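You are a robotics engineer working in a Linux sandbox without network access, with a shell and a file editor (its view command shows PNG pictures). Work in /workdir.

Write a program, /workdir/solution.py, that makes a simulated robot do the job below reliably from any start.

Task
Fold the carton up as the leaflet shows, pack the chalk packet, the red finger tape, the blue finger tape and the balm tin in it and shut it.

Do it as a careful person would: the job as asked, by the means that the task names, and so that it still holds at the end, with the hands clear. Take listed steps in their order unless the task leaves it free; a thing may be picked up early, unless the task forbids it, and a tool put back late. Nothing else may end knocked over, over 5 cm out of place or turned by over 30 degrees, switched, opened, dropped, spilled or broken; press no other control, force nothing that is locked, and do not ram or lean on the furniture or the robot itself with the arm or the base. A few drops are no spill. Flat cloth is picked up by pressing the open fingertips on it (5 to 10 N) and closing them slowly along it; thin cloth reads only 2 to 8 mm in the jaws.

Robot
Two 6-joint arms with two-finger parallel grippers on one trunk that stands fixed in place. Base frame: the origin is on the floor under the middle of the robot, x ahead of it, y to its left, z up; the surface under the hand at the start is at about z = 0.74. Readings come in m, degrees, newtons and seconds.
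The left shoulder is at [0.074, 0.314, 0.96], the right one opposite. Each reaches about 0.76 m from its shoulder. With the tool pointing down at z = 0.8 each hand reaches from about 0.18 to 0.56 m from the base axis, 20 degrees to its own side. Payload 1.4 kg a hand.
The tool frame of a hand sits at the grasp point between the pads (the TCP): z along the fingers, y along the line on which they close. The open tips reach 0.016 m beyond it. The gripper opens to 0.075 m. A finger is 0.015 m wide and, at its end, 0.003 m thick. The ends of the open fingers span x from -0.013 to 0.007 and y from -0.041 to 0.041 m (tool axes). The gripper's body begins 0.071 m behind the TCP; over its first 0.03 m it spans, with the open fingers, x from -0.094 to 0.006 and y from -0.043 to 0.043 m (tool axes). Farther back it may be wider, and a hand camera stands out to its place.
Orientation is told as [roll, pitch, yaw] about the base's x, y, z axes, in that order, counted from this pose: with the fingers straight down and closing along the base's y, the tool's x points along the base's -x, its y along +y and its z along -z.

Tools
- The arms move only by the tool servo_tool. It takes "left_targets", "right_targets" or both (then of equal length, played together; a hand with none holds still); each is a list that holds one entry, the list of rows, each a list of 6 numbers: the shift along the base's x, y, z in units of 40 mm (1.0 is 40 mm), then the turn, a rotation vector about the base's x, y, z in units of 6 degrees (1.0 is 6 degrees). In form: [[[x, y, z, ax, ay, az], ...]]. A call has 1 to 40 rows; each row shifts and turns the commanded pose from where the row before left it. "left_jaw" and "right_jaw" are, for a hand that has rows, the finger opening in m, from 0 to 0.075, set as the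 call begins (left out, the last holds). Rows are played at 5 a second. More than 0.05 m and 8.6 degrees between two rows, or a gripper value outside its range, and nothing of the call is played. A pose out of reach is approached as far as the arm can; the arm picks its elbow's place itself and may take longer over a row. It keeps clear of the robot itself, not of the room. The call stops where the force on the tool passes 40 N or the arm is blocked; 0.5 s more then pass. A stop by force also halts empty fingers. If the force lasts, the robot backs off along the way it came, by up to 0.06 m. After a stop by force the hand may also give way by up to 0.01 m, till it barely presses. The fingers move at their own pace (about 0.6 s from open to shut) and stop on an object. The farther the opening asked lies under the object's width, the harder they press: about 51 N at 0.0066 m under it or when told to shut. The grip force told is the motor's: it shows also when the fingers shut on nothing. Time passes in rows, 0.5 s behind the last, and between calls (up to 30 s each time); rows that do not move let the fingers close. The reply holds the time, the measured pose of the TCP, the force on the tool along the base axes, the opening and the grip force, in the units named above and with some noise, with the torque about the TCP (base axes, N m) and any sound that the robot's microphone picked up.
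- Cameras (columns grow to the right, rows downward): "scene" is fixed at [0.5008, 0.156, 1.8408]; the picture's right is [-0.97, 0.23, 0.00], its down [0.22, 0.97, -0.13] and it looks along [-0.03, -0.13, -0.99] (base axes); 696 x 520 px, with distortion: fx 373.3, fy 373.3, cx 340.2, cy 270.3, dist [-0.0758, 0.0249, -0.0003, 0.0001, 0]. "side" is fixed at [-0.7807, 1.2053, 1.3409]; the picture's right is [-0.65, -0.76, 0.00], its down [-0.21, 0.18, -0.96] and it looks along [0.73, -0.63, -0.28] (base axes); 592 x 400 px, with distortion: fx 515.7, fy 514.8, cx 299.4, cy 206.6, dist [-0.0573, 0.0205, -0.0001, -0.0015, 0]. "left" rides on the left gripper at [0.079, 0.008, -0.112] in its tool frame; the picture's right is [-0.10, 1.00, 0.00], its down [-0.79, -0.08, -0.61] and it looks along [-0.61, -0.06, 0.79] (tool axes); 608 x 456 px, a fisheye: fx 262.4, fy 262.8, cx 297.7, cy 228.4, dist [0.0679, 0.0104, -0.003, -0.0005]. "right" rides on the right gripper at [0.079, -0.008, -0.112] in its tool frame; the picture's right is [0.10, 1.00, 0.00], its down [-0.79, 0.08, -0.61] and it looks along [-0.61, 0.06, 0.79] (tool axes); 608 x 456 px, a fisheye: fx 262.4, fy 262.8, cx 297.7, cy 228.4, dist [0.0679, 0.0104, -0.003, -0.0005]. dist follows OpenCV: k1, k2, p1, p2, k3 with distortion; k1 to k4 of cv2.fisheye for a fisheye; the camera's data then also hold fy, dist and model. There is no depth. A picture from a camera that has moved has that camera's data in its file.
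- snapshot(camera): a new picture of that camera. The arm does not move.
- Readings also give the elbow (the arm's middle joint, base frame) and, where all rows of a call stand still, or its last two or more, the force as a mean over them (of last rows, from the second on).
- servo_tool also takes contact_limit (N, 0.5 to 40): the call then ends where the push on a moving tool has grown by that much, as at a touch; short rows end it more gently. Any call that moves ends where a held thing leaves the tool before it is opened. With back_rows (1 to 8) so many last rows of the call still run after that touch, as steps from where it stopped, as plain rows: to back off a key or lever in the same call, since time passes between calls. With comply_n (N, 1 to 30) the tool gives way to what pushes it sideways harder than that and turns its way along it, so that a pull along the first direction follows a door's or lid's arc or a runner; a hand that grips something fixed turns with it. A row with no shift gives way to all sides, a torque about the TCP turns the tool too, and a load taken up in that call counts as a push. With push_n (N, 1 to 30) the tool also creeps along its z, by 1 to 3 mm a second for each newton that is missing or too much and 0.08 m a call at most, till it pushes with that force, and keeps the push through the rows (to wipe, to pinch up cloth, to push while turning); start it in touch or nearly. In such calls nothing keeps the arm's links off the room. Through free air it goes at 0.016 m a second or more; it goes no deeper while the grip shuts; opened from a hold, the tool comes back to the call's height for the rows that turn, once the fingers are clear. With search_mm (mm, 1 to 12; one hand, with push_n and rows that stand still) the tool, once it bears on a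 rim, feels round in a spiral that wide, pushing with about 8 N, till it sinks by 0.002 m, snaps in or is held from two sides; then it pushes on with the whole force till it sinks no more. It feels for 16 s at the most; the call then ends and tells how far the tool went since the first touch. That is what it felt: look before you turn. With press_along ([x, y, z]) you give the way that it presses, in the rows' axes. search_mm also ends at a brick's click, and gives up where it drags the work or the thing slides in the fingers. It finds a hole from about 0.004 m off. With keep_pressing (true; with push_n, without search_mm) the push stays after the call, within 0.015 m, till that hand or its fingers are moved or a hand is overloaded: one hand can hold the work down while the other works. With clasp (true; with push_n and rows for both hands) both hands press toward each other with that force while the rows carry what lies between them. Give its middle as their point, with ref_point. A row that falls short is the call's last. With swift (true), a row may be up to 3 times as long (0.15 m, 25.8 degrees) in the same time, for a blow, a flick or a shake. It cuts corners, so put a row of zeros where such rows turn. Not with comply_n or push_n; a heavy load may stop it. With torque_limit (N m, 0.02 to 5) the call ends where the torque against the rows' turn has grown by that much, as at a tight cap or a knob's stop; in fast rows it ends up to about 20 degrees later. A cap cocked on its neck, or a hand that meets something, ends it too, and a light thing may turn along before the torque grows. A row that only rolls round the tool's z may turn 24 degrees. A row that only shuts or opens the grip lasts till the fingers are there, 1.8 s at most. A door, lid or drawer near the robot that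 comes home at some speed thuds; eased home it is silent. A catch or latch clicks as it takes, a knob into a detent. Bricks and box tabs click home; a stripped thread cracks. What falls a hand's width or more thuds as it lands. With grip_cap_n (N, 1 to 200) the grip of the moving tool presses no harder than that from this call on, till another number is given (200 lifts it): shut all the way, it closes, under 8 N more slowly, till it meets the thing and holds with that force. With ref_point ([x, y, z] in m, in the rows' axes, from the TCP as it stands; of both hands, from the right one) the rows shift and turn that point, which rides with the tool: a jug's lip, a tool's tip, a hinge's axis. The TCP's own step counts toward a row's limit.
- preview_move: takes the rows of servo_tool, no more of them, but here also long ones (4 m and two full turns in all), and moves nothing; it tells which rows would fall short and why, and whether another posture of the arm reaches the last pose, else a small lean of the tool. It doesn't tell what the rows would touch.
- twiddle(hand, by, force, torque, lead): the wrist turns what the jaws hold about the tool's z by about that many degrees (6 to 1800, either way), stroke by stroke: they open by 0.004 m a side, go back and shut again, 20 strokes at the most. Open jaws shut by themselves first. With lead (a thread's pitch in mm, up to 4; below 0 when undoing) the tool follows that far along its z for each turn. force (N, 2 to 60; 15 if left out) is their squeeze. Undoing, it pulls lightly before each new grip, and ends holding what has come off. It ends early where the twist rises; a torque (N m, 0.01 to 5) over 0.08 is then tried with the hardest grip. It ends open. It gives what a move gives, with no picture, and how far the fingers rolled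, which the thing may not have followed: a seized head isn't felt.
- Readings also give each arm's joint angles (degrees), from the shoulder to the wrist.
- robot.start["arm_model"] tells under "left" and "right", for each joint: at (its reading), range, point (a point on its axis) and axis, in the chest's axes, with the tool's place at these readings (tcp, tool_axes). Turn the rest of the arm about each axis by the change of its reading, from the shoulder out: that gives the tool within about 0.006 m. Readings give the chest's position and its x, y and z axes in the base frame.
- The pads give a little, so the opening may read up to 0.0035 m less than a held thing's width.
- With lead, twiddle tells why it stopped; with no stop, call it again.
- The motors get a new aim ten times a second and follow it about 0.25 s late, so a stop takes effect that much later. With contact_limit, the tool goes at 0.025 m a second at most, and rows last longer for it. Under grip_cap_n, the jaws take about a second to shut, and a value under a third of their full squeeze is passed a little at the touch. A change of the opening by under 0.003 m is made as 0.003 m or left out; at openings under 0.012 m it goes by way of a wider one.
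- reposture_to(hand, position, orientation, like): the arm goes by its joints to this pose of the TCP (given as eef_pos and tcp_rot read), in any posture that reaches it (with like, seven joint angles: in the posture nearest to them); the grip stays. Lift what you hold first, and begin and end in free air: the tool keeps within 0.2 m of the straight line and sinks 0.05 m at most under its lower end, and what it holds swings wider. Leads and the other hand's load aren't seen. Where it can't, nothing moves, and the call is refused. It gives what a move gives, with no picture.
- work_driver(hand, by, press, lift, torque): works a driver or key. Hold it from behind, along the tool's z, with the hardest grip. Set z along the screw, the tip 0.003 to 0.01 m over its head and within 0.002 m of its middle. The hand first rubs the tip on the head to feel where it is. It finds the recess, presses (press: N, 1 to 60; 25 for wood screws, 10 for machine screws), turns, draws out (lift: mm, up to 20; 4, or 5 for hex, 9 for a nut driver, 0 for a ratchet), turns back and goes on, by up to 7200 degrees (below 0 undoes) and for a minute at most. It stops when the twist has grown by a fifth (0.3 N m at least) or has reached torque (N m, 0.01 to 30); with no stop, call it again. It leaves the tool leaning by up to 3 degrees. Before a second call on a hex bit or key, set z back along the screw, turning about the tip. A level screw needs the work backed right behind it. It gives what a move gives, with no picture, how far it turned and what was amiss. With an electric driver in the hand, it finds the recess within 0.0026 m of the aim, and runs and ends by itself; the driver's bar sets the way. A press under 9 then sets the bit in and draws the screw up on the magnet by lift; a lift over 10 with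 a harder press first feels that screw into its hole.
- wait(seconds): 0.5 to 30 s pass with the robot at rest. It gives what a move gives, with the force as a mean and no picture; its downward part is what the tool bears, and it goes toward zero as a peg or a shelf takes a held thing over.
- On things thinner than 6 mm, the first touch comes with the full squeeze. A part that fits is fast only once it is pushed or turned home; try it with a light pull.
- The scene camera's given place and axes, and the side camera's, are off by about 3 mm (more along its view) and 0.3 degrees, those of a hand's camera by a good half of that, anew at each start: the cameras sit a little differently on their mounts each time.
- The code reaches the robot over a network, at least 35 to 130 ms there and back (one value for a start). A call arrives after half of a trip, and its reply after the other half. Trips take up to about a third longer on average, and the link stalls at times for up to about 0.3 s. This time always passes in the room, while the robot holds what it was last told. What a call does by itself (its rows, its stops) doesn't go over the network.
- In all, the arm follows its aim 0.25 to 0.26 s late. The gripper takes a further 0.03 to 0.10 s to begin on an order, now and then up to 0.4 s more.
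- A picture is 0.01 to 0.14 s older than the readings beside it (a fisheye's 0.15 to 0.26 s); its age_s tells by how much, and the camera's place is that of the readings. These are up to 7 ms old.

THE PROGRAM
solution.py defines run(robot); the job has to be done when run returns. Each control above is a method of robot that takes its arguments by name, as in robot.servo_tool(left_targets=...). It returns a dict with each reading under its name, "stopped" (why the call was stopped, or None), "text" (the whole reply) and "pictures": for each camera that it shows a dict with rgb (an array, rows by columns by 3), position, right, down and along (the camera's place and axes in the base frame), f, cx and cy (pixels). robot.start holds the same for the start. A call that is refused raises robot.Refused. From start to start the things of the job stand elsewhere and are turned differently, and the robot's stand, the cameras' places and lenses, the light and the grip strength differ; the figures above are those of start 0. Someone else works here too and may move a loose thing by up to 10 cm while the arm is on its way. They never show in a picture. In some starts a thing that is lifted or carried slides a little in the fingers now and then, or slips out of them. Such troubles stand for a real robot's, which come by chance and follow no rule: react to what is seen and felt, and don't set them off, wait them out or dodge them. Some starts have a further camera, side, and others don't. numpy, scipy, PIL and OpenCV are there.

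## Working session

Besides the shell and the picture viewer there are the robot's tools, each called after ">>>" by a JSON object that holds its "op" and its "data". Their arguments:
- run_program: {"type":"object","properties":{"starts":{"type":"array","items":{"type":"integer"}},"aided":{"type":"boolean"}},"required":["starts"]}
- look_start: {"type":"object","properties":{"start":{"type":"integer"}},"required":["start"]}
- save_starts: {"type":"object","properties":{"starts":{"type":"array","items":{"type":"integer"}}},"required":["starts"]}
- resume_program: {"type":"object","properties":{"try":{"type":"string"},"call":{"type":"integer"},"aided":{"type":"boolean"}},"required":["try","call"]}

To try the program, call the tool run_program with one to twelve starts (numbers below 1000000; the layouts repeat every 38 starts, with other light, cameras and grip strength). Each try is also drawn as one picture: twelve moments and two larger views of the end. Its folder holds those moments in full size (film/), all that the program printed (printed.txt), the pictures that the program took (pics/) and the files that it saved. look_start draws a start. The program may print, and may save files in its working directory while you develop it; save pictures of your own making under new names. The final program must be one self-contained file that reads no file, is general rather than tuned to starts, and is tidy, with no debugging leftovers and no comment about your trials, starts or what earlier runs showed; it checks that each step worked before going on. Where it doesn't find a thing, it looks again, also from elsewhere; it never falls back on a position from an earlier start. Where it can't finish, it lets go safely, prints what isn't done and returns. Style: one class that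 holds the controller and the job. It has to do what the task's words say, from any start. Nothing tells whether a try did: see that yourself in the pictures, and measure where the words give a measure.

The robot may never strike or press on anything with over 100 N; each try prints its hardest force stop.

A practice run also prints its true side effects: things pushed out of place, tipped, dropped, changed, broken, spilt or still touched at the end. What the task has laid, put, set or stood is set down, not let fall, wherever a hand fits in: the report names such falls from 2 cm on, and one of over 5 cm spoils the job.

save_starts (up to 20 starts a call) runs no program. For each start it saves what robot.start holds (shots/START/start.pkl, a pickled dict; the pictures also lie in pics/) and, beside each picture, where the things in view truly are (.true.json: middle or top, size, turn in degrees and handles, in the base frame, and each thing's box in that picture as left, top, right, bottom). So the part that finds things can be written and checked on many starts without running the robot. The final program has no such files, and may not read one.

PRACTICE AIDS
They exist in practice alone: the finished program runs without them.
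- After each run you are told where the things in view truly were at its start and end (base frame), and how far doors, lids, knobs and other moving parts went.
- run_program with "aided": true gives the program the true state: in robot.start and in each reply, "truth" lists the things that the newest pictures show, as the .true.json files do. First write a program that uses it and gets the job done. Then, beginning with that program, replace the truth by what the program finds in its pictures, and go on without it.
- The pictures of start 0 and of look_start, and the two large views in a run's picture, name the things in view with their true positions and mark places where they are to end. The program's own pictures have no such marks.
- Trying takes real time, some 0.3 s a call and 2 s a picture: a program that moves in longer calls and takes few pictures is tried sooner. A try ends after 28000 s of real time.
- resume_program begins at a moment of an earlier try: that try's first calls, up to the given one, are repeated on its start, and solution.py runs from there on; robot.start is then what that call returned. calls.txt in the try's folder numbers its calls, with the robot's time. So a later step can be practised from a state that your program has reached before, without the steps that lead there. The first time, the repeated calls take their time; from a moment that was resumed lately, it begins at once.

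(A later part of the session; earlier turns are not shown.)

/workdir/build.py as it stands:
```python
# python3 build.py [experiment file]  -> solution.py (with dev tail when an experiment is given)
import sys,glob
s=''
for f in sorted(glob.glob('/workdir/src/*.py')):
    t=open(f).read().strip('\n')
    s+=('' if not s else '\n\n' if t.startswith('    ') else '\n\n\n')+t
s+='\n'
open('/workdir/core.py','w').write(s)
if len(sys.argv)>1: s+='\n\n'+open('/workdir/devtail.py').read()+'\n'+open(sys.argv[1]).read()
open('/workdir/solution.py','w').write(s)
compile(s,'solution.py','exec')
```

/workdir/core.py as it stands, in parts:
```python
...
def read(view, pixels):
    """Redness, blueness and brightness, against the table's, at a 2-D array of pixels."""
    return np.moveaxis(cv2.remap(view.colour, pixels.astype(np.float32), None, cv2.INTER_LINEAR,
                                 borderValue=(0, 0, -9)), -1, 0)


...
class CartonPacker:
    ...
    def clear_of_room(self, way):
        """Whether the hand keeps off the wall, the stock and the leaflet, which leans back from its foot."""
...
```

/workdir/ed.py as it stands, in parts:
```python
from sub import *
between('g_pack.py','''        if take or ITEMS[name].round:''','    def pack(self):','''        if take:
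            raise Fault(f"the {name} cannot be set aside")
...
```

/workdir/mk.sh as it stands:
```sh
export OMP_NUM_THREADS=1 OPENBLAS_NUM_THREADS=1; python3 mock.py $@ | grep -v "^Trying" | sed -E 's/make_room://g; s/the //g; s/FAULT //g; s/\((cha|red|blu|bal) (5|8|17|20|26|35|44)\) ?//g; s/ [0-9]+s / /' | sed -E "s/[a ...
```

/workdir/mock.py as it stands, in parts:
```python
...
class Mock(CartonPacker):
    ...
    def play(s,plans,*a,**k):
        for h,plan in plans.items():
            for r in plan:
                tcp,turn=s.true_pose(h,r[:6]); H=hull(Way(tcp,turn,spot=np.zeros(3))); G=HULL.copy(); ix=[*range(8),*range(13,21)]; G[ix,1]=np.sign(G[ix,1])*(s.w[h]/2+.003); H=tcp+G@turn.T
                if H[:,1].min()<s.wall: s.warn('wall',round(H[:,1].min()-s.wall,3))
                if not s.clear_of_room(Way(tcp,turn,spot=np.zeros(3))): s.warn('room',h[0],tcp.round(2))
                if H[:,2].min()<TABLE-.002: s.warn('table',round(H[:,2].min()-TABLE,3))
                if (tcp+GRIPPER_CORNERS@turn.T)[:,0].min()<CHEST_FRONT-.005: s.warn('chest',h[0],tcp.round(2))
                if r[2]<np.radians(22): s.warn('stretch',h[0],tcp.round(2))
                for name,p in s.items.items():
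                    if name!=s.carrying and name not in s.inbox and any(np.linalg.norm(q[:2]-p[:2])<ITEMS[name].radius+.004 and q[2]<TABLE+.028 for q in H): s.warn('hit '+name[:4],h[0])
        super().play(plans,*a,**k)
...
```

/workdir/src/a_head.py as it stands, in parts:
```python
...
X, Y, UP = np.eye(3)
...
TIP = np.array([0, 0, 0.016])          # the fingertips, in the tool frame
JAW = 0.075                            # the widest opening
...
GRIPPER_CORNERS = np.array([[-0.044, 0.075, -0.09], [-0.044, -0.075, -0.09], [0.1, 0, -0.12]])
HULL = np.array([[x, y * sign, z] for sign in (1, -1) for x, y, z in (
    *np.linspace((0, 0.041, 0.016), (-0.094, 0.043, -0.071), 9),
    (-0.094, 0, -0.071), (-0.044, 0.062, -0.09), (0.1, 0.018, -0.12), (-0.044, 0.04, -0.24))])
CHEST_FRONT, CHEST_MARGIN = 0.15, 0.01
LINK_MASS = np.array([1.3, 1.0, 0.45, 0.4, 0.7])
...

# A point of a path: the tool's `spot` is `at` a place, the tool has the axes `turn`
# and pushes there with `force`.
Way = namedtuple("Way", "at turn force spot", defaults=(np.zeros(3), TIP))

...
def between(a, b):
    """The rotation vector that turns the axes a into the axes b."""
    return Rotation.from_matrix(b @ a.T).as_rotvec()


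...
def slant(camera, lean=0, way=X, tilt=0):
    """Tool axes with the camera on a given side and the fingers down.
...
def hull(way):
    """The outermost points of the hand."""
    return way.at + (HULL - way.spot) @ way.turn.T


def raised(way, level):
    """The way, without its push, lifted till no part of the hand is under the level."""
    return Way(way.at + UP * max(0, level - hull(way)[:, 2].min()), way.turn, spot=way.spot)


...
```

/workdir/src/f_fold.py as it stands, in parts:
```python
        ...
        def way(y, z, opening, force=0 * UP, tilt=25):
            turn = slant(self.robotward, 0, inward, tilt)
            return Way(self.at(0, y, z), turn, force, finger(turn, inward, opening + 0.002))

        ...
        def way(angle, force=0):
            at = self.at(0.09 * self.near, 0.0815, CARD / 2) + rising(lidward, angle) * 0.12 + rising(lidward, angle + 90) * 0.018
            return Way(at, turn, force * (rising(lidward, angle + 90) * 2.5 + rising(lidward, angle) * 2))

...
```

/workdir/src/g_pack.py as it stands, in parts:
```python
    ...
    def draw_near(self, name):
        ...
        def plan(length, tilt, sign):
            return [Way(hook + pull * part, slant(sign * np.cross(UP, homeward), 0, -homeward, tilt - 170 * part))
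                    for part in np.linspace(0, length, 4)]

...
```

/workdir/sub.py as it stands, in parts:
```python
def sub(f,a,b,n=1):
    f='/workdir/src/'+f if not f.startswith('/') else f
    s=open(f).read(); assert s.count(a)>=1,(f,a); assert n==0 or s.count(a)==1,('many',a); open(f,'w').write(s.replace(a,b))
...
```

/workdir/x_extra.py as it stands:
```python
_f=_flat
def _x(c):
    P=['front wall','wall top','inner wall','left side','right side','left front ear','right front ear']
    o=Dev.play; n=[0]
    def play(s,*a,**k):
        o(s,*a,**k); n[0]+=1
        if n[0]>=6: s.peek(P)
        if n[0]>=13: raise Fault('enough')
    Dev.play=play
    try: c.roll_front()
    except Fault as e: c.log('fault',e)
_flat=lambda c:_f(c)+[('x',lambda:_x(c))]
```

```bash
cd /workdir && cat > e1.py <<'E'
from sub import *
between('a_head.py','HULL = np.array','CHEST_FRONT,','''BODY = np.array([[-0.094, 0.043, -0.071], [-0.094, 0, -0.071], [-0.044, 0.062, -0.09], [0.1, 0.018, -0.12], [-0.044, 0.04, -0.24]])
''')
sub('a_head.py','''# A point of a path: the tool's `spot` is `at` a place, the tool has the axes `turn`
# and pushes there with `force`.
Way = namedtuple("Way", "at turn force spot", defaults=(np.zeros(3), TIP))''','''# A point of a path: the tool's `spot` is `at` a place, the tool has the axes `turn`
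# and pushes there with `force`. Its fingers are at most `opening` apart.
Way = namedtuple("Way", "at turn force spot opening", defaults=(np.zeros(3), TIP, JAW))''')
sub('a_head.py','''    return way.at + (HULL - way.spot) @ way.turn.T
''','''    half = np.vstack([np.linspace(TIP + Y * (way.opening / 2 + 0.0035), BODY[0], 8, endpoint=False), BODY])
    return way.at + (np.vstack([half, half * [1, -1, 1]]) - way.spot) @ way.turn.T
''')
sub('a_head.py','''    return Way(way.at + UP * max(0, level - hull(way)[:, 2].min()), way.turn, spot=way.spot)
''','''    way = Way(way.at, way.turn, spot=way.spot)
    return way._replace(at=way.at + UP * max(0, level - hull(way)[:, 2].min()))
''')
sub('g_pack.py','''            return [Way(hook + pull * part, slant(sign * np.cross(UP, homeward), 0, -homeward, tilt - 170 * part))
''','''            return [Way(hook + pull * part, slant(sign * np.cross(UP, homeward), 0, -homeward, tilt - 170 * part), opening=0)
''')
s=open('mock.py').read()
s=s.replace("H=hull(Way(tcp,turn,spot=np.zeros(3))); G=HULL.copy(); ix=[*range(8),*range(13,21)]; G[ix,1]=np.sign(G[ix,1])*(s.w[h]/2+.003); H=tcp+G@turn.T","W=Way(tcp,turn,spot=np.zeros(3),opening=s.w[h]); H=hull(W)").replace("s.clear_of_room(Way(tcp,turn,spot=np.zeros(3)))","s.clear_of_room(W)")
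open('mock.py','w').write(s)
E
python3 e1.py && python3 build.py && grep -n "HULL" *.py | grep -v "^e1" | head; ./mk.sh 19 23| sed -E 's/[a-z_]+:table -0.00[0-9] ?//g'; cat src/f_fold.py
```

```text
core_new.py:33:HULL = np.array([[x, y * sign, z] for sign in (1, -1) for x, y, z in (
core_new.py:119:    return way.at + (HULL - way.spot) @ way.turn.T
sol_new.py:33:HULL = np.array([[x, y * sign, z] for sign in (1, -1) for x, y, z in (
sol_new.py:119:    return way.at + (HULL - way.spot) @ way.turn.T
19: [sides 0.464] [e_lid 0.461] (turn) pack:room l [0.76 0.41 0.82] (bal 48) 
23: pack:room r [ 0.54 -0.34  0.84] shut:room l [0.46 0.17 0.81]
    # ------------------------------------------------------------------ folding

    def crease(self, part, shift, camera):
        """The crease of a part whose parent lies flat, `shift` (x, y) along from its middle."""
        panel = PANELS[part]
        return Crease(self.at(*(panel.outward * panel.crease)[:2] + shift, CARD / 2),
                      about(UP, self.place[2]) @ panel.outward, panel.width, camera)

    def start_fold(self, hand, crease, angle, attempt):
        """Bend flat card up: the inner finger, the heel, holds it down behind the crease; the outer one, the claw,
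        takes its edge; and the hand rolls."""
        def heel(opening):
            return finger(level, -crease.out, opening + 0.002)

        def claw():
            return self.place_of(hand, finger(level, crease.out, self.width(hand))) @ crease.out

        def rolled(roll, force, share=1, closing=0):
            turn, opening = about(axis, roll) @ level, self.width(hand) - closing
            return Way(foot + turn @ (heel(opening * share) - heel(opening)), turn, force, heel(opening * share))

        def plan(lean):
            turn = slant(crease.camera, lean, crease.out, -2.7)
            return [Way(foot, about(axis, roll) @ turn, press, finger(turn, -crease.out, opening))
                    for roll, opening in ((-2.5, JAW), (12, JAW), (24, JAW), (37, JAW), (37, 0.05))]

        axis, press = np.cross(crease.out, UP), -(26, 26, 22)[attempt % 3] * UP - 4 * crease.out
        foot = crease.at - crease.out * (JAW - crease.width * cos(angle) - 0.007) + CARD / 2 * UP
        if foot[0] < self.edge + 0.03:
            raise OutOfReach(hand, self.edge + 0.038 - foot[0])
        level = about(axis, 2.5) @ self.choose(hand, map(plan, (0, 12, 22, 28)))[0].turn
        self.travel(hand, Way(foot + 0.009 * UP, about(axis, -2) @ level, spot=heel(JAW)), JAW)
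        askew = np.degrees(between(self.chain(hand, self.joints(hand))[1], self.pose(hand)[1])) @ axis
        overhangs = (foot + crease.out * JAW)[0] < self.edge     # then the heel bears it all, which twists the wrist
        touch = np.interp(abs(askew) + 3 * overhangs, [3, 6], [25, 16]) * (1, 0.9, 0.75)[attempt % 3]
        idle = self.now[hand + "_torque"] @ axis
        self.move({hand: [rolled(-2, -6 * UP, 0), rolled(0, -touch * UP, 0.2)]}, step=0.004, degrees=0.5)
        for part in np.linspace(0, 1, 10)[:-1]:
            share = (idle - self.now[hand + "_torque"] @ axis) / (touch * JAW / 2)
            if share > (0.5, 0.7, 0.25)[attempt % 3]:
                break
            self.move({hand: rolled(4 * (part + 1 / 9), -touch * UP, 0.2 + 0.8 * (part + 1 / 9))})
        for opening in 0.068, 0.063, 0.058:
            before = claw()
            self.grip(hand, opening, cap=200, rows=2)
            if before - claw() < 0.0025 or self.now[hand + "_gripper_force"] > 10:
                break
        foot = np.r_[self.place_of(hand, heel(self.width(hand)))[:2], TABLE + CARD]
        ways = [rolled(4 * share, press, 0.2 + 0.8 * share) for share in np.linspace(part, 1, 7)[1:]]
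        self.move({hand: ways + [rolled(20, press, 1, 0.005), rolled(37, 0.72 * press, 1, 0.012)]},
                  degrees=2, jaws={hand: 0.035}, cap=12 + attempt % 4)
        self.move({hand: rolled(37, -5 * UP)}, jaws={hand: JAW}, cap=200)
        self.move({hand: [raised(rolled(37, 0 * UP), TABLE + 0.007), raised(rolled(15, 0 * UP), TABLE + 0.063)]})

    def swing(self, hand, crease, start, end, press=0, seconds=0, tilts=(7, 1, -5), leans=(15, 25), opening=JAW):
        """Push started card over its crease with the outer finger's pad, and press it there for a while."""
        def contact(angle, tilt=0):
            inset = min(np.interp(angle, [60, 110], [0.010, 0.012]), crease.width * sin(min(angle, 90)) - 0.002)
            if angle < 86 - tilt:
                return crease.at + rising(out, angle) * crease.width - inset * (UP + out * sin(tilt))
            return crease.at + rising(out, angle) * (crease.width - inset) - rising(out, angle + 90) * CARD / 2

        def plan(tilt, lean):
            turn = slant(crease.camera, lean, -out, tilt)
            spot = finger(turn, out, opening) + 0.002 * X
            return [Way(contact(start, tilt) + out * 0.012, turn, spot=spot)] + [
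                Way(contact(angle, tilt), turn, -rising(out, angle) * 5 * ramp(angle, 75, 35), spot) for angle in angles]

        out, last = crease.out, end - 15 * (press > 0)
        angles = np.linspace(start, last, 2 + int((last - start) / 16))
        first, touch, *ways = self.choose(hand, (plan(tilt, lean) for tilt in tilts for lean in leans))
        self.travel(hand, first, opening)
        self.move({hand: touch}, step=0.01)
        self.lead(hand, [(way, rising(out, angle + 90)) for way, angle in zip(ways, angles[1:])],
                  0.21 / crease.width * ramp(start, 95, 45), 8 if press else 12)
        if press:
            self.move({hand: first._replace(at=contact(end), force=unit(rising(out, end + 90) - UP) * press)}, step=0.004)
        if seconds:
            self.call("wait", seconds=seconds)
        back = [crease.at + rising(out, angle) * (crease.width - 0.008) - rising(out, angle + 90) * CARD
                for angle in np.arange(end, 85, -12)]
        self.move({hand: [first._replace(at=at) for at in back + [crease.at + out * 0.012 + UP * 0.08]]}, step=0.015)

    def fold_sides(self):
        self.fold_side(-self.near)
        self.bring(max(self.bench[0], self.edge + 0.114))
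        self.fold_side(self.near)

    def fold_side(self, sign):
        """Card springs back, so a side is folded well past upright, harder each time, till it stays."""
        hand, name = self.front, SIDE_NAMES[sign]
        side, press, unsure = f"{name} side", 12 if sign == self.near else 14.5, {}

        def act(attempt):
            nonlocal press
            crease, angle = self.crease(side, (0, -0.023), self.outward(hand)), self.folds[side]
            if angle < 17:
                unsure[side] = 0, angle + 40
                self.withdraw(self.back)
                self.start_fold(hand, crease, angle, attempt)
                return
            press = min(20, press + np.clip(0.6 * (89 - angle), 1, 3) * (angle > 70))
            unsure.update({side: (10, 110), f"{name} front ear": (-50, 10), f"{name} back ear": (-50, 10)})
            self.hold(self.back, (0, 0.065, CARD), 30, 22)
            self.swing(hand, crease, min(angle, 75), 150, press, 15)

        self.fold(f"the {side} does not stay up", lambda: self.look_at_side(sign, unsure),
                  lambda: self.folds[side] > 86.5, act, 12)

    def look_at_side(self, sign, unsure):
        self.look(self.front, (0.04 * sign, -0.11), self.outward(self.front), unsure, 28)

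    def fold_ears(self):
        self.bring_back()
        for hand in self.back, self.front:
            self.withdraw(self.other(hand))
            for sign in self.near, -self.near:
                self.fold_ear(hand, sign)
        for sign in -self.near, self.near:
            self.right_side(sign)

    def right_side(self, sign):
        """A side that has sagged would hold its ears up in the way of the inner wall."""
        side, tries = f"{SIDE_NAMES[sign]} side", 0

        def act(_):
            nonlocal tries
            tries += 1
            self.hold(self.back, (0, 0.108, CARD), 30, 24)
            self.swing(self.front, self.crease(side, (0, -0.01), self.outward(self.front)), 72, 93 + 4 * tries)

        self.fold(f"the {side} sags", lambda: self.look_at_side(sign, {side: (66, 100)}),
                  lambda: self.folds[side] > 87.5 - 2 * tries, act, 6)

    def fold_ear(self, hand, sign):
        back = hand == self.back
        ear = f"{SIDE_NAMES[sign]} {'back' if back else 'front'} ear"
        end, gap = 1 if back else -1, 0.014

        def act(attempt):
            nonlocal gap
            self.hold(self.other(hand), *(((0, -0.05, CARD), 30, 15) if back else ((0, 0.108, CARD), 30, 24)))
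            corner = self.at(sign * 0.0965, end * 0.078)
            axes = self.outward(hand), -sign * self.near * self.robotward
            if self.folds[ear] < 30 and attempt % 3 < 2:
                self.start_ear(hand, corner, *axes, self.folds[ear])
            else:
                gap = max(0.007, gap - 0.004 * (self.folds[ear] > 65))
                self.squeeze_ear(hand, corner, *axes, np.clip(self.folds[ear], 30, 60), gap)

        self.fold(f"the {ear} does not stay in",
                  lambda: self.look(hand, (0.04 * sign, 0.11 * end), self.outward(hand), {ear: (-50, 120)}),
                  lambda: self.folds[ear] > 81, act, 8)

    def start_ear(self, hand, corner, ahead, inward, start):
        """Push an ear, which stands `ahead` from its corner, round to the inside with the outer finger's pad."""
        def plan(yaw, lean, tilt):
            ways = []
            for angle in np.r_[start - 17, start - 3, np.linspace(start + 5, 85, 10), 60, 30]:
                twist = np.interp(angle, [0, 50], [0, yaw])
                across = inward * cos(angle) - ahead * sin(angle)
                facing = inward * cos(twist) - ahead * sin(twist)
                turn = slant(ahead * cos(twist) + inward * sin(twist), lean, facing, tilt)
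                ways.append(Way(corner + (ahead * cos(angle) + inward * sin(angle)) * 0.047
                                - across * np.interp(angle - twist, [0, 60], [0.0015, 0.007])
                                + UP * np.interp(angle, [0, 60], [0.012, 0.02]),
                                turn, across * 2 * (1 < len(ways) < 12), finger(turn, -facing, 0.06)))
            return ways + [raised(ways[-1], TABLE + 0.065)]

        self.grip(hand, 0.06, cap=200, rows=3)
        ways = self.choose(hand, (plan(yaw, *tilts) for yaw in (35, 20, 5) for tilts in ((20, 8), (28, 8), (28, 3))))
        self.travel(hand, ways[0])
        self.move({hand: ways[1:12]}, step=0.012)
        self.move({hand: ways[12:]}, step=0.012)

    def squeeze_ear(self, hand, corner, ahead, inward, start, gap):
        """Draw an ear on round with the inner finger, and squeeze it toward its side till `gap` is left.

        The finger rises on the way, which keeps the ear's lower corner from digging in.
        """
        def plan(yaw, lean, tilt):
            ways = []
            for angle, opening in zip(angles, [0.055] * 5 + [0.05, 0.044, 0.034, gap]):
                twist = np.interp(angle, [40, 105], [yaw, 0])
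                across = inward * cos(angle) - ahead * sin(angle)
                turn = slant(ahead * cos(twist) + inward * sin(twist), lean, X, tilt)
                ways.append(Way(corner - inward * 0.001 + (ahead * cos(angle) + inward * sin(angle)) * 0.041
                                - across * 0.006 + UP * np.interp(angle, [start, 100], [0.015, 0.028]), turn,
                                across * np.interp(angle, [start, 70, 100, 130], [0, 1.5, 1.5, 0]),
                                finger(turn, inward, opening + 0.004)))
            return ways

        angles = [start - 25, start, 65, 80, 100, 115, 130, 145, 180 - np.degrees(np.arcsin((gap - 0.006) / 0.041))]
        self.grip(hand, 0.055, cap=200, rows=3)
        ways = self.choose(hand, (plan(yaw, *tilts) for yaw in (30, 15, 0)
                                  for tilts in ((20, 0), (28, 0), (20, -6), (28, 6), (28, 12))))
        self.travel(hand, ways[0])
        self.move({hand: ways[1:5]}, step=0.012)
        self.move({hand: ways[5:7]}, step=0.008, jaws={hand: 0.044})
        self.move({hand: ways[7:]}, step=0.008, jaws={hand: gap})
        self.move({hand: raised(ways[-1], TABLE + 0.067)}, step=0.008, jaws={hand: gap + 0.012})

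    def fold_front(self):
        """The inner wall is started first, but only so far that a finger gets under it: its crease has to stay stiff."""
        hand, clicks, unsure, pressed, started, lifts = self.front, self.clicks, {}, False, False, 0

        def bent(*parts):
            return sum(self.folds[part] for part in parts)

        def look():
            if self.clicks > clicks:
                unsure.clear()
                self.folds.update({"front wall": 90, "wall top": 88, "inner wall": 92})
            self.look(hand, (0, -0.12), self.robotward, unsure)

        def act(attempt):
            nonlocal pressed, started, lifts
            if bent("front wall") > 80:         # only the rolled-in inner wall keeps it so upright
                if pressed:
                    self.hold(self.back, (0.01 * self.near, 0.01, CARD), 18, 22)
                    self.travel(hand, Way(self.at(0, -0.074, 0.022), slant(self.robotward)), 0.04)
                    if self.place_of(hand)[2] > TABLE + 0.032:
                        raise Fault("the inner wall has sprung out")
                    self.stroke_front(9 + 3 * (attempt % 3))
                self.press_wall_top()
                pressed = True
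            elif bent("front wall") < 20 and bent("wall top", "inner wall") < (6 if started else 12 + 6 * lifts):
                unsure["inner wall"], started = (0, 50), True
                self.hold(self.back, (0, 0.108, CARD), 30, 24)
                crease = Crease(self.at(0.028 * self.near, -0.134, CARD / 2), -self.lidward, 0.05, self.robotward)
                self.start_fold(hand, crease, bent("wall top", "inner wall"), attempt)
            else:
                flat, pressed = bent("front wall") < (20 if bent("wall top", "inner wall") < 50 else 35), False
                unsure.update({"front wall": (0, 100), "inner wall": (0, bent("inner wall") + 12 if flat else 120)})
                self.hold(self.back, (0.01 * self.near, 0.01, CARD), 18, 22)
                if flat:
                    started, lifts = False, lifts + 1
                    self.lift_front()
                    self.folds["front wall"] = 45
                else:
                    self.roll_front()
                    self.folds.update({"front wall": 90, "wall top": 70, "inner wall": 105})

        self.fold("the inner wall's tabs do not click in", look, lambda: pressed and self.clicks > clicks, act, 18)
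        self.locked = [part for part in PARTS if re.search("front|top|inner|side", part)]
        self.folds.update(dict.fromkeys(self.locked, 90.0))

    def lift_front(self):
        """Get a finger under the raised card and push the front wall up past upright."""
        hand, out = self.front, -self.lidward
        bends = np.cumsum([self.folds[part] for part in ("front wall", "wall top", "inner wall")])
        widths = np.array([PANELS[part].width for part in ("front wall", "wall top", "inner wall")])
        length = np.cumsum(widths * (cos(bends) - sin(bends))).max() + 0.0045
        radius = 0.071 if bends[2] - bends[0] < 50 else 0.036
        turn = slant(self.robotward, 0, -out, 45)
        spot = finger(turn, out, JAW)
        self.travel(hand, Way(self.at(0, -0.0935 - np.cumsum(widths * cos(bends)).max(), 0.002), turn, spot=spot), JAW)
        self.move({hand: Way(self.at(0, -0.0815 - length, 0.002), turn, -out * 2.5, spot)}, step=0.01)
        self.move({hand: [Way(self.at(0, -0.0815) + rising(out, angle) * np.interp(angle, [4, 30], [length, radius]),
                              turn, rising(out, angle + 90) * 0.25 / radius * min(1, angle / 20)
                              - rising(out, angle) * 2 * ramp(angle, 60, 30), spot)
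                          for angle in np.linspace(8, 105, 16)]}, step=0.01)
        self.move({hand: [Way(self.at(0, y, z), turn, spot=spot) for y, z in ((-0.11, radius), (-0.15, 0.075), (-0.17, 0.12))]})

    def roll_front(self):
        """Roll the inner wall over the ears and down with the inner finger.

        The finger pushes close to the inner wall's crease; from farther out only that one would give, not the wall top's.
        """
        hand, inward = self.front, self.lidward

        def way(y, z, opening, force=0 * UP, tilt=25):
            turn = slant(self.robotward, 0, inward, tilt)
            return Way(self.at(0, y, z), turn, force, finger(turn, inward, opening + 0.002))

        def rolling(bend, wall, opening, force):
            top = np.clip(bend - 33, 0, 90)
            return way(-0.0815 - 0.0492 * cos(wall) + 0.0067 * sin(top) + inset * sin(bend) - 0.002 * cos(bend),
                       0.0015 + 0.0492 * sin(wall) + 0.0067 * cos(top) + inset * cos(bend) + 0.002 * sin(bend),
                       opening, force)

        if self.folds["wall top"] + self.folds["inner wall"] < 50:
            opening, push, inset = 0.045, 0, 0.011
            self.travel(hand, way(-0.15, 0.067, opening), opening)
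            self.move({hand: [way(-0.12, 0.067, opening), rolling(20, 90, opening, rising(inward, -10) * 4)]}, step=0.01)
            for bend, force in (45, 12), (65, 14):
                self.move({hand: rolling(bend, 90, opening, rising(inward, -bend) * force)}, step=0.005)
        else:       # card that is bent already would slide from under the inner finger, so the outer one raises the wall
            opening, push, inset = 0.028, 3, 0.013
            self.travel(hand, way(-0.15, 0.064, 0.037, tilt=45), 0.037)
            self.lead(hand, [(way(y, 0.064, 0.037, tilt=45), inward) for y in (-0.1, -0.08, -0.066, -0.056)], 1, 6, slack=0.003)
        for more in 0, 3, 6, 9:
            pressing = rolling(82, 88, opening, (push + more / 2) * inward - (14 + more) * UP)
            self.move({hand: pressing}, step=0.005, jaws={hand: opening})
            if self.place_of(hand, pressing.spot)[2] < TABLE + 0.051:
                break
            self.move({hand: rolling(78, 90, opening, -6 * UP)})        # lets ears that are pushed inward spring back
        else:
            self.rise(hand, TABLE + 0.1)
            raise Fault("the inner wall does not go over the ears")
        self.move({hand: rolling(90, 88, 0.026, -14 * UP)}, step=0.005, jaws={hand: 0.026})
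        for z, tilt in (0.044, 22), (0.036, 15), (0.026, 8):
            self.move({hand: way(-0.083 + 0.026 * cos(tilt), z, 0.026, -13 * UP, tilt)}, step=0.005)
        self.move({hand: Way(self.at(0, -0.078, 0.016), slant(self.robotward), -5 * UP)}, step=0.006, jaws={hand: 0.016})
        for opening in 0.007, 0.03:
            self.grip(hand, opening, rows=4)
        self.stroke_front(10)

    def stroke_front(self, squeeze):
        """Pinch the double wall lightly and stroke it down, which draws the inner wall's tabs into their slots."""
        hand, turn = self.front, slant(self.robotward)
        self.move({hand: Way(self.at(0, -0.077, 0.022), turn)}, step=0.01)
        self.grip(hand, 0, cap=squeeze, rows=8)
        self.move({hand: Way(self.at(0, -0.078, 0.012), turn, -(6 + squeeze) * UP)}, step=0.001)
        self.move({hand: Way(self.at(0, -0.078, 0.008), turn)})
        for opening in 0.03, 0.06:
            self.grip(hand, opening, cap=200, rows=4)
        self.rise(hand, TABLE + 0.1)

    def press_wall_top(self):
        """Press the rolled wall down over each of its tabs, so that they click into the base."""
        hand, turn = self.front, slant(self.outward(self.front))
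        self.withdraw(self.back)
        for x in -0.04, 0.04:
            self.travel(hand, Way(self.at(x, -0.078, 0.06), turn), 0)
            for force in 7, 16, 26:
                self.move({hand: Way(self.at(x, -0.078, 0.053), turn, -force * UP)})

    def crease_lid(self):
        """The wings and the flap need the table behind the lid, so they are creased while it lies flat."""
        for sign in -self.near, self.near:
            self.crease_wing(sign)
        self.bring_back()
        self.crease_flap()

    def crease_wing(self, sign):
        hand, wing, unsure = self.back, f"{SIDE_NAMES[sign]} wing", {}

        def act(attempt):
            angle = self.folds[wing]
            if angle < 17:
                unsure[wing] = 0, angle + 45
                self.withdraw(self.front)
                self.start_fold(hand, self.crease(wing, (0, 0.22), self.lidward), angle, attempt)
            else:
                unsure[wing] = 10, 110
                self.hold(self.front, (0, 0.16, CARD), 30, 22)
                self.swing(hand, self.crease(wing, (0, 0.245), self.lidward), min(angle, 75), 168, 14, 10 * (angle > 70))

        self.fold(f"the lid's {wing} does not stay up", lambda: self.look(hand, (0.05 * sign, 0.27), self.lidward, unsure, 22),
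                  lambda: self.folds[wing] > 88.5, act, 10)

    def crease_flap(self):
        """The flap is left short of square: its spring against the front wall is what keeps the lid shut."""
        hand, end, unsure = self.back, 112, {}

        def act(attempt):
            nonlocal end
            crease, angle = self.crease("flap", (0, 0), self.robotward), self.folds["flap"]
            if angle < 17:
                unsure["flap"] = 0, angle + 40
                self.withdraw(self.front)
                self.start_fold(hand, crease, angle, attempt)
            else:
                unsure["flap"] = 10, 90
                end = min(140, end + (56 - angle) / 0.6 * (angle > 38))
                self.hold(self.front, (0, 0.195, CARD), 30, 22)
                self.swing(hand, crease, angle, end, tilts=[35], leans=(0, 12), opening=0.04)

        self.fold("the flap does not stay up", lambda: self.look(hand, (0.05 * self.near, 0.3), self.robotward, unsure),
                  lambda: self.folds["flap"] > 49, act, 10)

    def fold_back(self):
        unsure = {}

        def act(_):
            self.hold(self.front, (0, -0.01, CARD), 20, 22)
            if self.folds["back wall"] < 10:
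                unsure["back wall"] = 0, 30
                self.lift_lid()
            else:
                unsure["back wall"] = 6, 60
                self.push_back_wall()

        turn = slant(self.robotward, 0, -self.lidward, 20)
        self.persist("the back wall does not come up",
                     lambda: self.peer(self.back, Way(self.at(0.07 * self.near, 0.3, 0.17), turn), unsure),
                     lambda: self.folds["back wall"] > 28, act, 6)

    def lift_lid(self):
        """Lift the lid by its near wing, so that it stays high enough for a finger to get under it."""
        hand, lidward, turn = self.back, self.lidward, slant(self.lidward)

        def way(angle, force=0):
            at = self.at(0.09 * self.near, 0.0815, CARD / 2) + rising(lidward, angle) * 0.12 + rising(lidward, angle + 90) * 0.018
            return Way(at, turn, force * (rising(lidward, angle + 90) * 2.5 + rising(lidward, angle) * 2))

        self.travel(hand, way(self.folds["back wall"]), 0.04)
        self.grip(hand, 0, cap=10)
        self.move({hand: [way(angle, 1) for angle in np.arange(8, 61, 8.5)]}, step=0.01)
        self.move({hand: [way(angle) for angle in (50, 40, 30)]}, step=0.01)
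        self.grip(hand, 0.04, cap=200)
        self.move({hand: Way(way(30).at + 0.07 * UP - 0.03 * lidward, turn)})

    def on_lid(self, wall, lid, distance):
        """A point of the lid's outside and the way to push there, with the back wall and the lid at these angles."""
        inward = rising(self.lidward, wall + lid + 90)
        return (self.at(0, 0.0815, CARD / 2) + rising(self.lidward, wall) * 0.049
                + rising(self.lidward, wall + lid) * distance - inward * 0.002), inward

    def push_back_wall(self):
        """Push the lid up from below till the back wall stands, and hold it so till the crease has set."""
        hand, lidward = self.back, self.lidward
        turn = slant(self.robotward, 0, -lidward, 45)
        spot = finger(turn, lidward, JAW)
        under = self.on_lid(self.folds["back wall"], self.folds["lid"], 0.153)[0]
        under[2] = max(TABLE + 0.006, under[2] - 0.028)
        self.travel(hand, Way(under + lidward * 0.04, turn, spot=spot), JAW)
        self.move({hand: Way(under - lidward * 0.018, turn, spot=spot)}, step=0.015)
        steps = [self.on_lid(angle, 5, 0.128) for angle in (*range(15, 86, 10), 93)]
        self.lead(hand, [(Way(at, turn, spot=spot), inward) for at, inward in steps], 1.5, 5)
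        self.call("wait", seconds=15)
        self.move({hand: [Way(self.on_lid(angle, 0, 0.128)[0], turn, spot=spot) for angle in range(80, 29, -10)]}, step=0.01)
        self.move({hand: Way(self.at(0, 0.32, 0.1), turn, spot=spot)})
        self.folds["back wall"] = 42
```

```bash
cd /workdir && cat src/h_shut.py; cat go.sh; cat devtail.py
```

```text
    # ------------------------------------------------------------------ shutting

    def shut(self):
        unsure = {}

        def look():
            self.withdraw(self.back)
            turn = slant(self.robotward, 5, self.lidward, 35)
            self.inside = self.peer(self.front, Way(self.at(0.05 * self.near, -0.1, 0.13), turn), unsure)

        def closed():
            return self.folds["back wall"] + self.folds["lid"]

        def covered():
            top = np.array([[self.at(x, y, 0.05) for x in np.arange(-0.08, 0.08, 0.004)] for y in np.arange(-0.07, 0.07, 0.004)])
            return likeness(read(self.inside, project(self.inside, top)), "blue").mean() < 0.01

        def act(_):
            unsure.update({"back wall": (32, 92), "lid": (0, 96)})
            if closed() < 158:
                self.close_lid()
            self.press_lid()
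            self.folds.update({"back wall": 88, "lid": 94, "flap": 85})

        self.persist("the lid does not stay shut", look, lambda: closed() > 176 and covered(), act, 5)

    def close_lid(self):
        """The back hand folds the lid over between its fingers; the front one leads the flap in behind the wall."""
        front, back, lidward = self.front, self.back, self.lidward

        def pushing(wall, lid, distance, tilt):
            at, inward = self.on_lid(wall, lid, distance)
            turn = slant(self.robotward, 0, -lidward, tilt)
            return Way(at, turn, spot=finger(turn, -lidward, JAW + 0.002)), inward

        def backing(wall, opening=0, tilt=56):
            turn, inward = slant(self.robotward, 0, -lidward, tilt), rising(lidward, wall + 90)
            at = self.at(0, 0.0815, CARD / 2) + rising(lidward, wall) * 0.038 - inward * 0.003
            return Way(at, turn, spot=finger(turn, lidward, opening + 0.002)), inward

        def guiding(y, z):
            return Way(self.at(0, y, z), slant(self.robotward, 0, lidward, 17))

        wall, lid = self.folds["back wall"], self.folds["lid"]
        self.hold(front, (-0.055 * self.near, -0.079, 0.053), 55, 20, inward=3)
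        if lid < 25:
            opening, steps = JAW, [pushing(angle, 5, 0.125, 45) for angle in (wall, 55, 70, 80, 90) if angle >= wall]
            steps += [pushing(90, *step) for step in ((20, 0.12, 45), (34, 0.11, 39), (44, 0.085, 32), (52, 0.066, 29))]
        else:       # a lid that is bent already would catch its wings behind the ears, so the wall itself is pushed up
            opening, steps = 0, [backing(angle) for angle in np.linspace(wall, 87, 5)]
        first = steps[0][0]
        self.travel(back, first._replace(at=first.at + lidward * 0.06), opening)
        self.move({back: first})
        force = self.lead(back, steps[1:], 1.5, 7 if opening else 5, slack=0.004)
        if not opening:
            for opening, tilt, share in (0.025, 56, 0.8), (0.05, 56, 0.7), (JAW, 54, 0.7), (JAW, 42, 0.4):
                self.move({back: backing(87, opening, tilt)[0]._replace(force=-share * force * lidward)}, jaws={back: opening})
            force = 1.5
        steps = [pushing(90, 60, 0.064, 33)] + [pushing(90, 64.5, 0.064, 32)] * 3
        force = self.lead(back, steps, force, 8, slack=0.003)
        way, inward = steps[-1]
        if (way.at - self.place_of(back, way.spot)) @ inward > 0.011:
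            raise Fault("the lid is caught")
        post = raised(self.aim(front), 0)
        self.move({front: [post, post._replace(at=post.at - lidward * 0.04 + UP * 0.012), guiding(-0.115, 0.078)]}, step=0.01)
        push = self.lead(front, [(guiding(y, z), lidward) for y, z in (
            (-0.098, 0.078), (-0.09, 0.075), (-0.082, 0.071), (-0.076, 0.068), (-0.07, 0.066))], 0, 6, slack=0.002)
        for lid, z in (68, 0.058), (71, 0.055), (76, 0.055), (80, 0.055):
            self.move({front: guiding(-0.07, z)._replace(force=lidward * push)}, step=0.005)
            force = self.lead(back, [pushing(90, lid, 0.064, 32)], force, 14, slack=0.002)
        self.move({front: [guiding(-0.07, 0.06), guiding(-0.12, 0.065), guiding(-0.15, 0.09)]}, step=0.01)
        self.rise(back, TABLE + 0.085)
        self.folds.update({"back wall": 88, "lid": 84})

    def press_lid(self):
        """Press the lid home near its front edge."""
        hand, turn = self.back, slant(self.robotward, 0, -self.lidward, 25)
        self.withdraw(self.front)
        self.travel(hand, Way(self.at(0, -0.035, 0.055 + 0.12 * cos(self.folds["lid"] - 4)), turn), 0)
        self.move({hand: Way(self.at(0, -0.035, 0.053), turn, -8 * UP)}, step=0.006)
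        self.rise(hand, TABLE + 0.12)


def run(robot):
    CartonPacker(robot).work()
#!/bin/bash
# go.sh FIRST LAST [RUN CALL [START]]   (FIRST/LAST may be -)
cd /workdir; F=$([ "$1" = - ] && echo None || echo "'$1'"); L=$([ "$2" = - ] && echo None || echo "'$2'")
cat x_extra.py > e1.py 2>/dev/null
echo "def run(robot): dev(robot,$([ -n "$3" ] && echo "($3,$4,'${5:-*}')" || echo None),$F,$L)" >> e1.py
python3 build.py e1.py
import pickle, os, glob, traceback, time as _time
np.set_printoptions(precision=3,suppress=True,linewidth=200)
def _name(n): return n[7:].replace('lid flap','flap').replace('lid wing','wing')
def _ab(n): return ''.join(w[0] for w in n.split())
_SKIP=('robot','f','inside')
class Dev(CartonPacker):
    """Logs, saves pictures and states; the truth (if aided) is only logged."""
    def __init__(s,robot,res=None):
        s.f=open('log.txt','w'); s.k=0; s.truth=[]; s.ang={}; s.tplace=None; s.off=np.zeros(2); s.t0=_time.time(); s.stage=''
        if res:
            d=glob.glob(f'/workdir/runs/{res[0]:03d}_start{res[2]}')[0]; s.__dict__.update(pickle.load(open(glob.glob(f'{d}/st_{res[1]:04d}*.pkl')[0],'rb'))); s.robot=robot; s.t0=_time.time()
            s.misses=0; s.__dict__.setdefault('locked',[]); s.__dict__.setdefault('stock',np.zeros(TABLE_GRID.shape[:2],bool))
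            if hasattr(s,'far_bench'): s.plan_work(); del s.far_bench
            for h,A in s.arms.items():
                if not hasattr(A,'bias'): A.bias=s.chain(h,TRUE_POSTURE)[2][:3]; A.error[10:13]+=A.bias@A.error[:6]; A.press=26
        else: super().__init__(robot)
    def log(s,*a): print(s.k,*a,file=s.f,flush=True)
    def mark(s,name):
        s.log('####',name,f"t={s.now['time']:.0f} real={_time.time()-s.t0:.0f}"); pickle.dump({k:v for k,v in vars(s).items() if k not in _SKIP},open(f'st_{s.k:04d}.pkl','wb'))
    def call(s,control,**a):
        s.k+=1; r=super().call(control,**a)
        if control=='preview_move':
            if 'would fall' in r['text']: s.short=' '.join(r['text'].split())[:200]; print(s.k,s.short,file=open('short.txt','a'))
        else: print(s.k,control,r['text'],file=open('texts.txt','a'))
        if r.get('stopped'): s.log('!! STOP',r['stopped'])
        for l in re.findall('heard:.*',r['text']): s.log('   SOUND',l)
        if control=='snapshot':
            c=a['camera']; s.file=f'p{s.k:04d}{c[:2]}'; cv2.imwrite(s.file+'.png',r['pictures'][c]['rgb'][...,::-1]); s.truth=r.get('truth') or []
            s.pic={k:v for k,v in r['pictures'][c].items() if k!='rgb'}
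            s.ang.update({_name(t['name']):t['now'] for t in s.truth if 'now' in t})
            for t in s.truth:
                if t['name']=='carton': s.tplace=np.r_[t['centre'][:2],t['yaw']]; s.ttilt=t['tilt']
        return r
    def view(s,camera):
        v=super().view(camera)
        pickle.dump(dict(c=camera,view={k:x for k,x in vars(v).items() if k!='colour'},table=s.table_colour[camera],seed=1,truth=s.truth,ang=s.ang,tplace=s.tplace,place=s.place,folds=s.folds,items=s.items,
            q=s.joints(camera)-FLEX*s.load(camera) if camera in HANDS else None,pose=s.pose(camera) if camera in HANDS else None),open(s.file+'.pkl','wb'))
        return v
    def fit(s,*a,**k):
        r=super().fit(*a,**k); s.quality=0,r[2]; return r
    def note(s,view,unsure):
        pickle.dump(unsure,open(s.file+'.uns','wb'))
        try: super().note(view,unsure)
        finally:
            o=f'  {s.file[-2:]} {s.place[:2].round(3)} {s.place[2]:.1f} q={s.quality[1]:.2f}'
            if s.tplace is not None: o+=f' e={np.r_[(s.place[:2]-s.tplace[:2]-s.off)*1e3,wrap(s.place[2]-s.tplace[2])].round(1)}'+(f' TILT{s.ttilt}' if s.ttilt>1 else '')
            seen={_name(t['name']) for t in s.truth if 'now' in t}
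            s.log(o,*[f"{_ab(p)}={s.folds[p]:.0f}"+(f'/{s.ang[p]:.0f}' if p in seen else '') for p in PARTS if p in unsure or p in seen and abs(s.ang[p]-s.folds[p])>5])
    def survey(s):
        super().survey()
        if s.tplace is not None: s.off=s.place[:2]-s.tplace[:2]
        s.log('survey',s.place,'off',s.off*1e3,f'edge {s.edge:.3f} wall {s.wall:.3f}',{k[:4]:v.round(2) for k,v in s.items.items()})
    def plan_work(s):
        super().plan_work(); s.log(f'foot {s.foot:.3f} bench',s.bench,s.first_bench)
    def calibrate(s,hand,sp):
        r=super().calibrate(hand,sp); s.log('calibrated',hand,r,np.degrees(s.arms[hand].error[:6]).round(1),(s.arms[hand].error[[10,11,12,17,18,19]]*1e3).round(1)); return r
    def find_item(s,view,name,*a):
        r=super().find_item(view,name,*a); e=''
        T=[t for t in s.truth if t['name'] in name]
        if T and r[1] is not None:
            t=min(T,key=lambda t:np.linalg.norm(t['centre'][:2]-r[1][:2])); e=f"e={((r[1][:2]-t['centre'][:2]-s.off)*1e3).round()} z={t['centre'][2]} tilt={t['tilt']}"
        if view.fisheye: s.log('   item',name[:4],f'{r[0]:.2f}',r[1],e)
        return r
    def recover(s):
        import sys; x=sys.exc_info()[1]
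        if x: s.log('!! FAULT',repr(x),[(f.name,f.lineno) for f in traceback.extract_tb(x.__traceback__)][1:],getattr(s,'short','') if 'short' in str(x) or 'too ' in str(x) else '')
        super().recover()
    def steps(s):
        def logged(f):
            try: f()
            except Exception as x: s.log('EXC',[(f.name,f.lineno) for f in traceback.extract_tb(x.__traceback__)],repr(x)); raise
        return [(n,lambda f=f:logged(f)) for n,f in super().steps()]
    def search(s,name):
        if name not in s.items: s.log(' > search',name)
        super().search(name)
    def play(s,plans,*a,**k):
        super().play(plans,*a,**k)
        for h in plans:
            A=s.arms[h]; print(s.k,h[0],int(A.force.any()),*np.degrees(A.goal-s.joints(h)).round(2),*A.heading.round(1),*np.degrees(A.goal).round(),*np.degrees(A.goal-(plans[h][-2][:6] if len(plans[h])>1 else A.goal)).round(2),file=open('joints.txt','a'))
            t=s.arms[h].spot; w=s.aim(h,t); p=s.place_of(h,t); q=p
            if s.place is not None: q=about(UP,-s.place[2])@(p-np.r_[s.place[:2],TABLE])
            print(s.k,h[0],(q*1e3).round(),'err',((p-w.at)*1e3).round(1),'dr',np.degrees(between(w.turn,s.pose(h)[1])).round(),'F',s.push(h,t).round(),'w',round(s.width(h)*1e3,1),'g',s.now[h+'_gripper_force'],file=open('moves.txt','a'))
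        import sys; f=sys._getframe(1); names=[]
        while f: names.append(f.f_code.co_name); f=f.f_back
        if s.truth and set(names)&set(PEEK) and 'travel' not in names and 'rise' not in names:
            s.peek(PEEK[(set(names)&set(PEEK)).pop()])
    def peek(s,parts):
        seen=set(); keep=s.file
        for cam in 'scene',s.back,s.front:
            if not set(parts)<=seen: s.call('snapshot',camera=cam); seen|={_name(t['name']) for t in s.truth if 'now' in t}
        s.file=keep; s.log('      ~',*[f"{_ab(p)}={s.ang[p]:.0f}" for p in parts if p in seen],f'tilt{s.ttilt}' if s.ttilt>1 else '')
PEEK={'close_lid':['back wall','lid','flap','left wing','right wing']}
def _traced(name,marks):
    def f(s,*a,**k):
        if marks: s.mark(name+' '+' '.join(str(x) for x in a if isinstance(x,(str,int))))
        else: s.log(' >',name,*[x if isinstance(x,str) else round(float(x),3) for x in a if isinstance(x,(str,int,float))])
        return getattr(CartonPacker,name)(s,*a,**k)
    setattr(Dev,name,f)
for _n in 'make_room bring roll_front fold_side fold_ear right_side fold_front crease_wing crease_flap fold_back pack_item shut'.split(): _traced(_n,True)
for _n in 'start_fold swing start_ear squeeze_ear lift_front press_wall_top lift_lid push_back_wall set_aside draw_near carry close_lid press_lid'.split(): _traced(_n,False)
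def _flat(c):
    n=lambda:c.near
    return [('get_bearings',c.get_bearings),('make_room',c.make_room),('far',lambda:c.fold_side(-n())),('bring',lambda:c.bring(max(c.bench[0],c.edge+.114))),('near',lambda:c.fold_side(n())),
      ('be1',lambda:(c.bring_back(),c.withdraw(c.front),c.fold_ear(c.back,n()))),('be2',lambda:c.fold_ear(c.back,-n())),('fe1',lambda:(c.withdraw(c.back),c.fold_ear(c.front,n()))),('fe2',lambda:c.fold_ear(c.front,-n())),
      ('rs1',lambda:c.right_side(-n())),('rs2',lambda:c.right_side(n())),('front',c.fold_front),('w1',lambda:c.crease_wing(-n())),('w2',lambda:c.crease_wing(n())),('flap',lambda:(c.bring_back(),c.crease_flap())),('back',c.fold_back)]+[(k[:4].strip(),lambda k=k:c.pack_item(k)) for k in ITEMS]+[('shut',c.shut)]
def dev(robot,res=None,first=None,last=None):
    c=Dev(robot,res)
    try:
        if not first and not last: c.work()
        else:
            L=_flat(c); names=[k for k,_ in L]
            for k,f in L[names.index(first or names[0]):names.index(last or names[-1])+1]: f()
        c.mark('end')
    except Exception as x: c.log('EXC',[(f.name,f.lineno) for f in traceback.extract_tb(x.__traceback__)],repr(x))
    c.call('snapshot',camera='scene'); c.log('truth',{_ab(k):round(v) for k,v in c.ang.items()})
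```

```bash
cd /workdir && cp solution.py clean_146plus.py && echo > x_extra.py && ./go.sh - - && tail -3 solution.py
```

```text
def run(robot): dev(robot,None,None,None)
```

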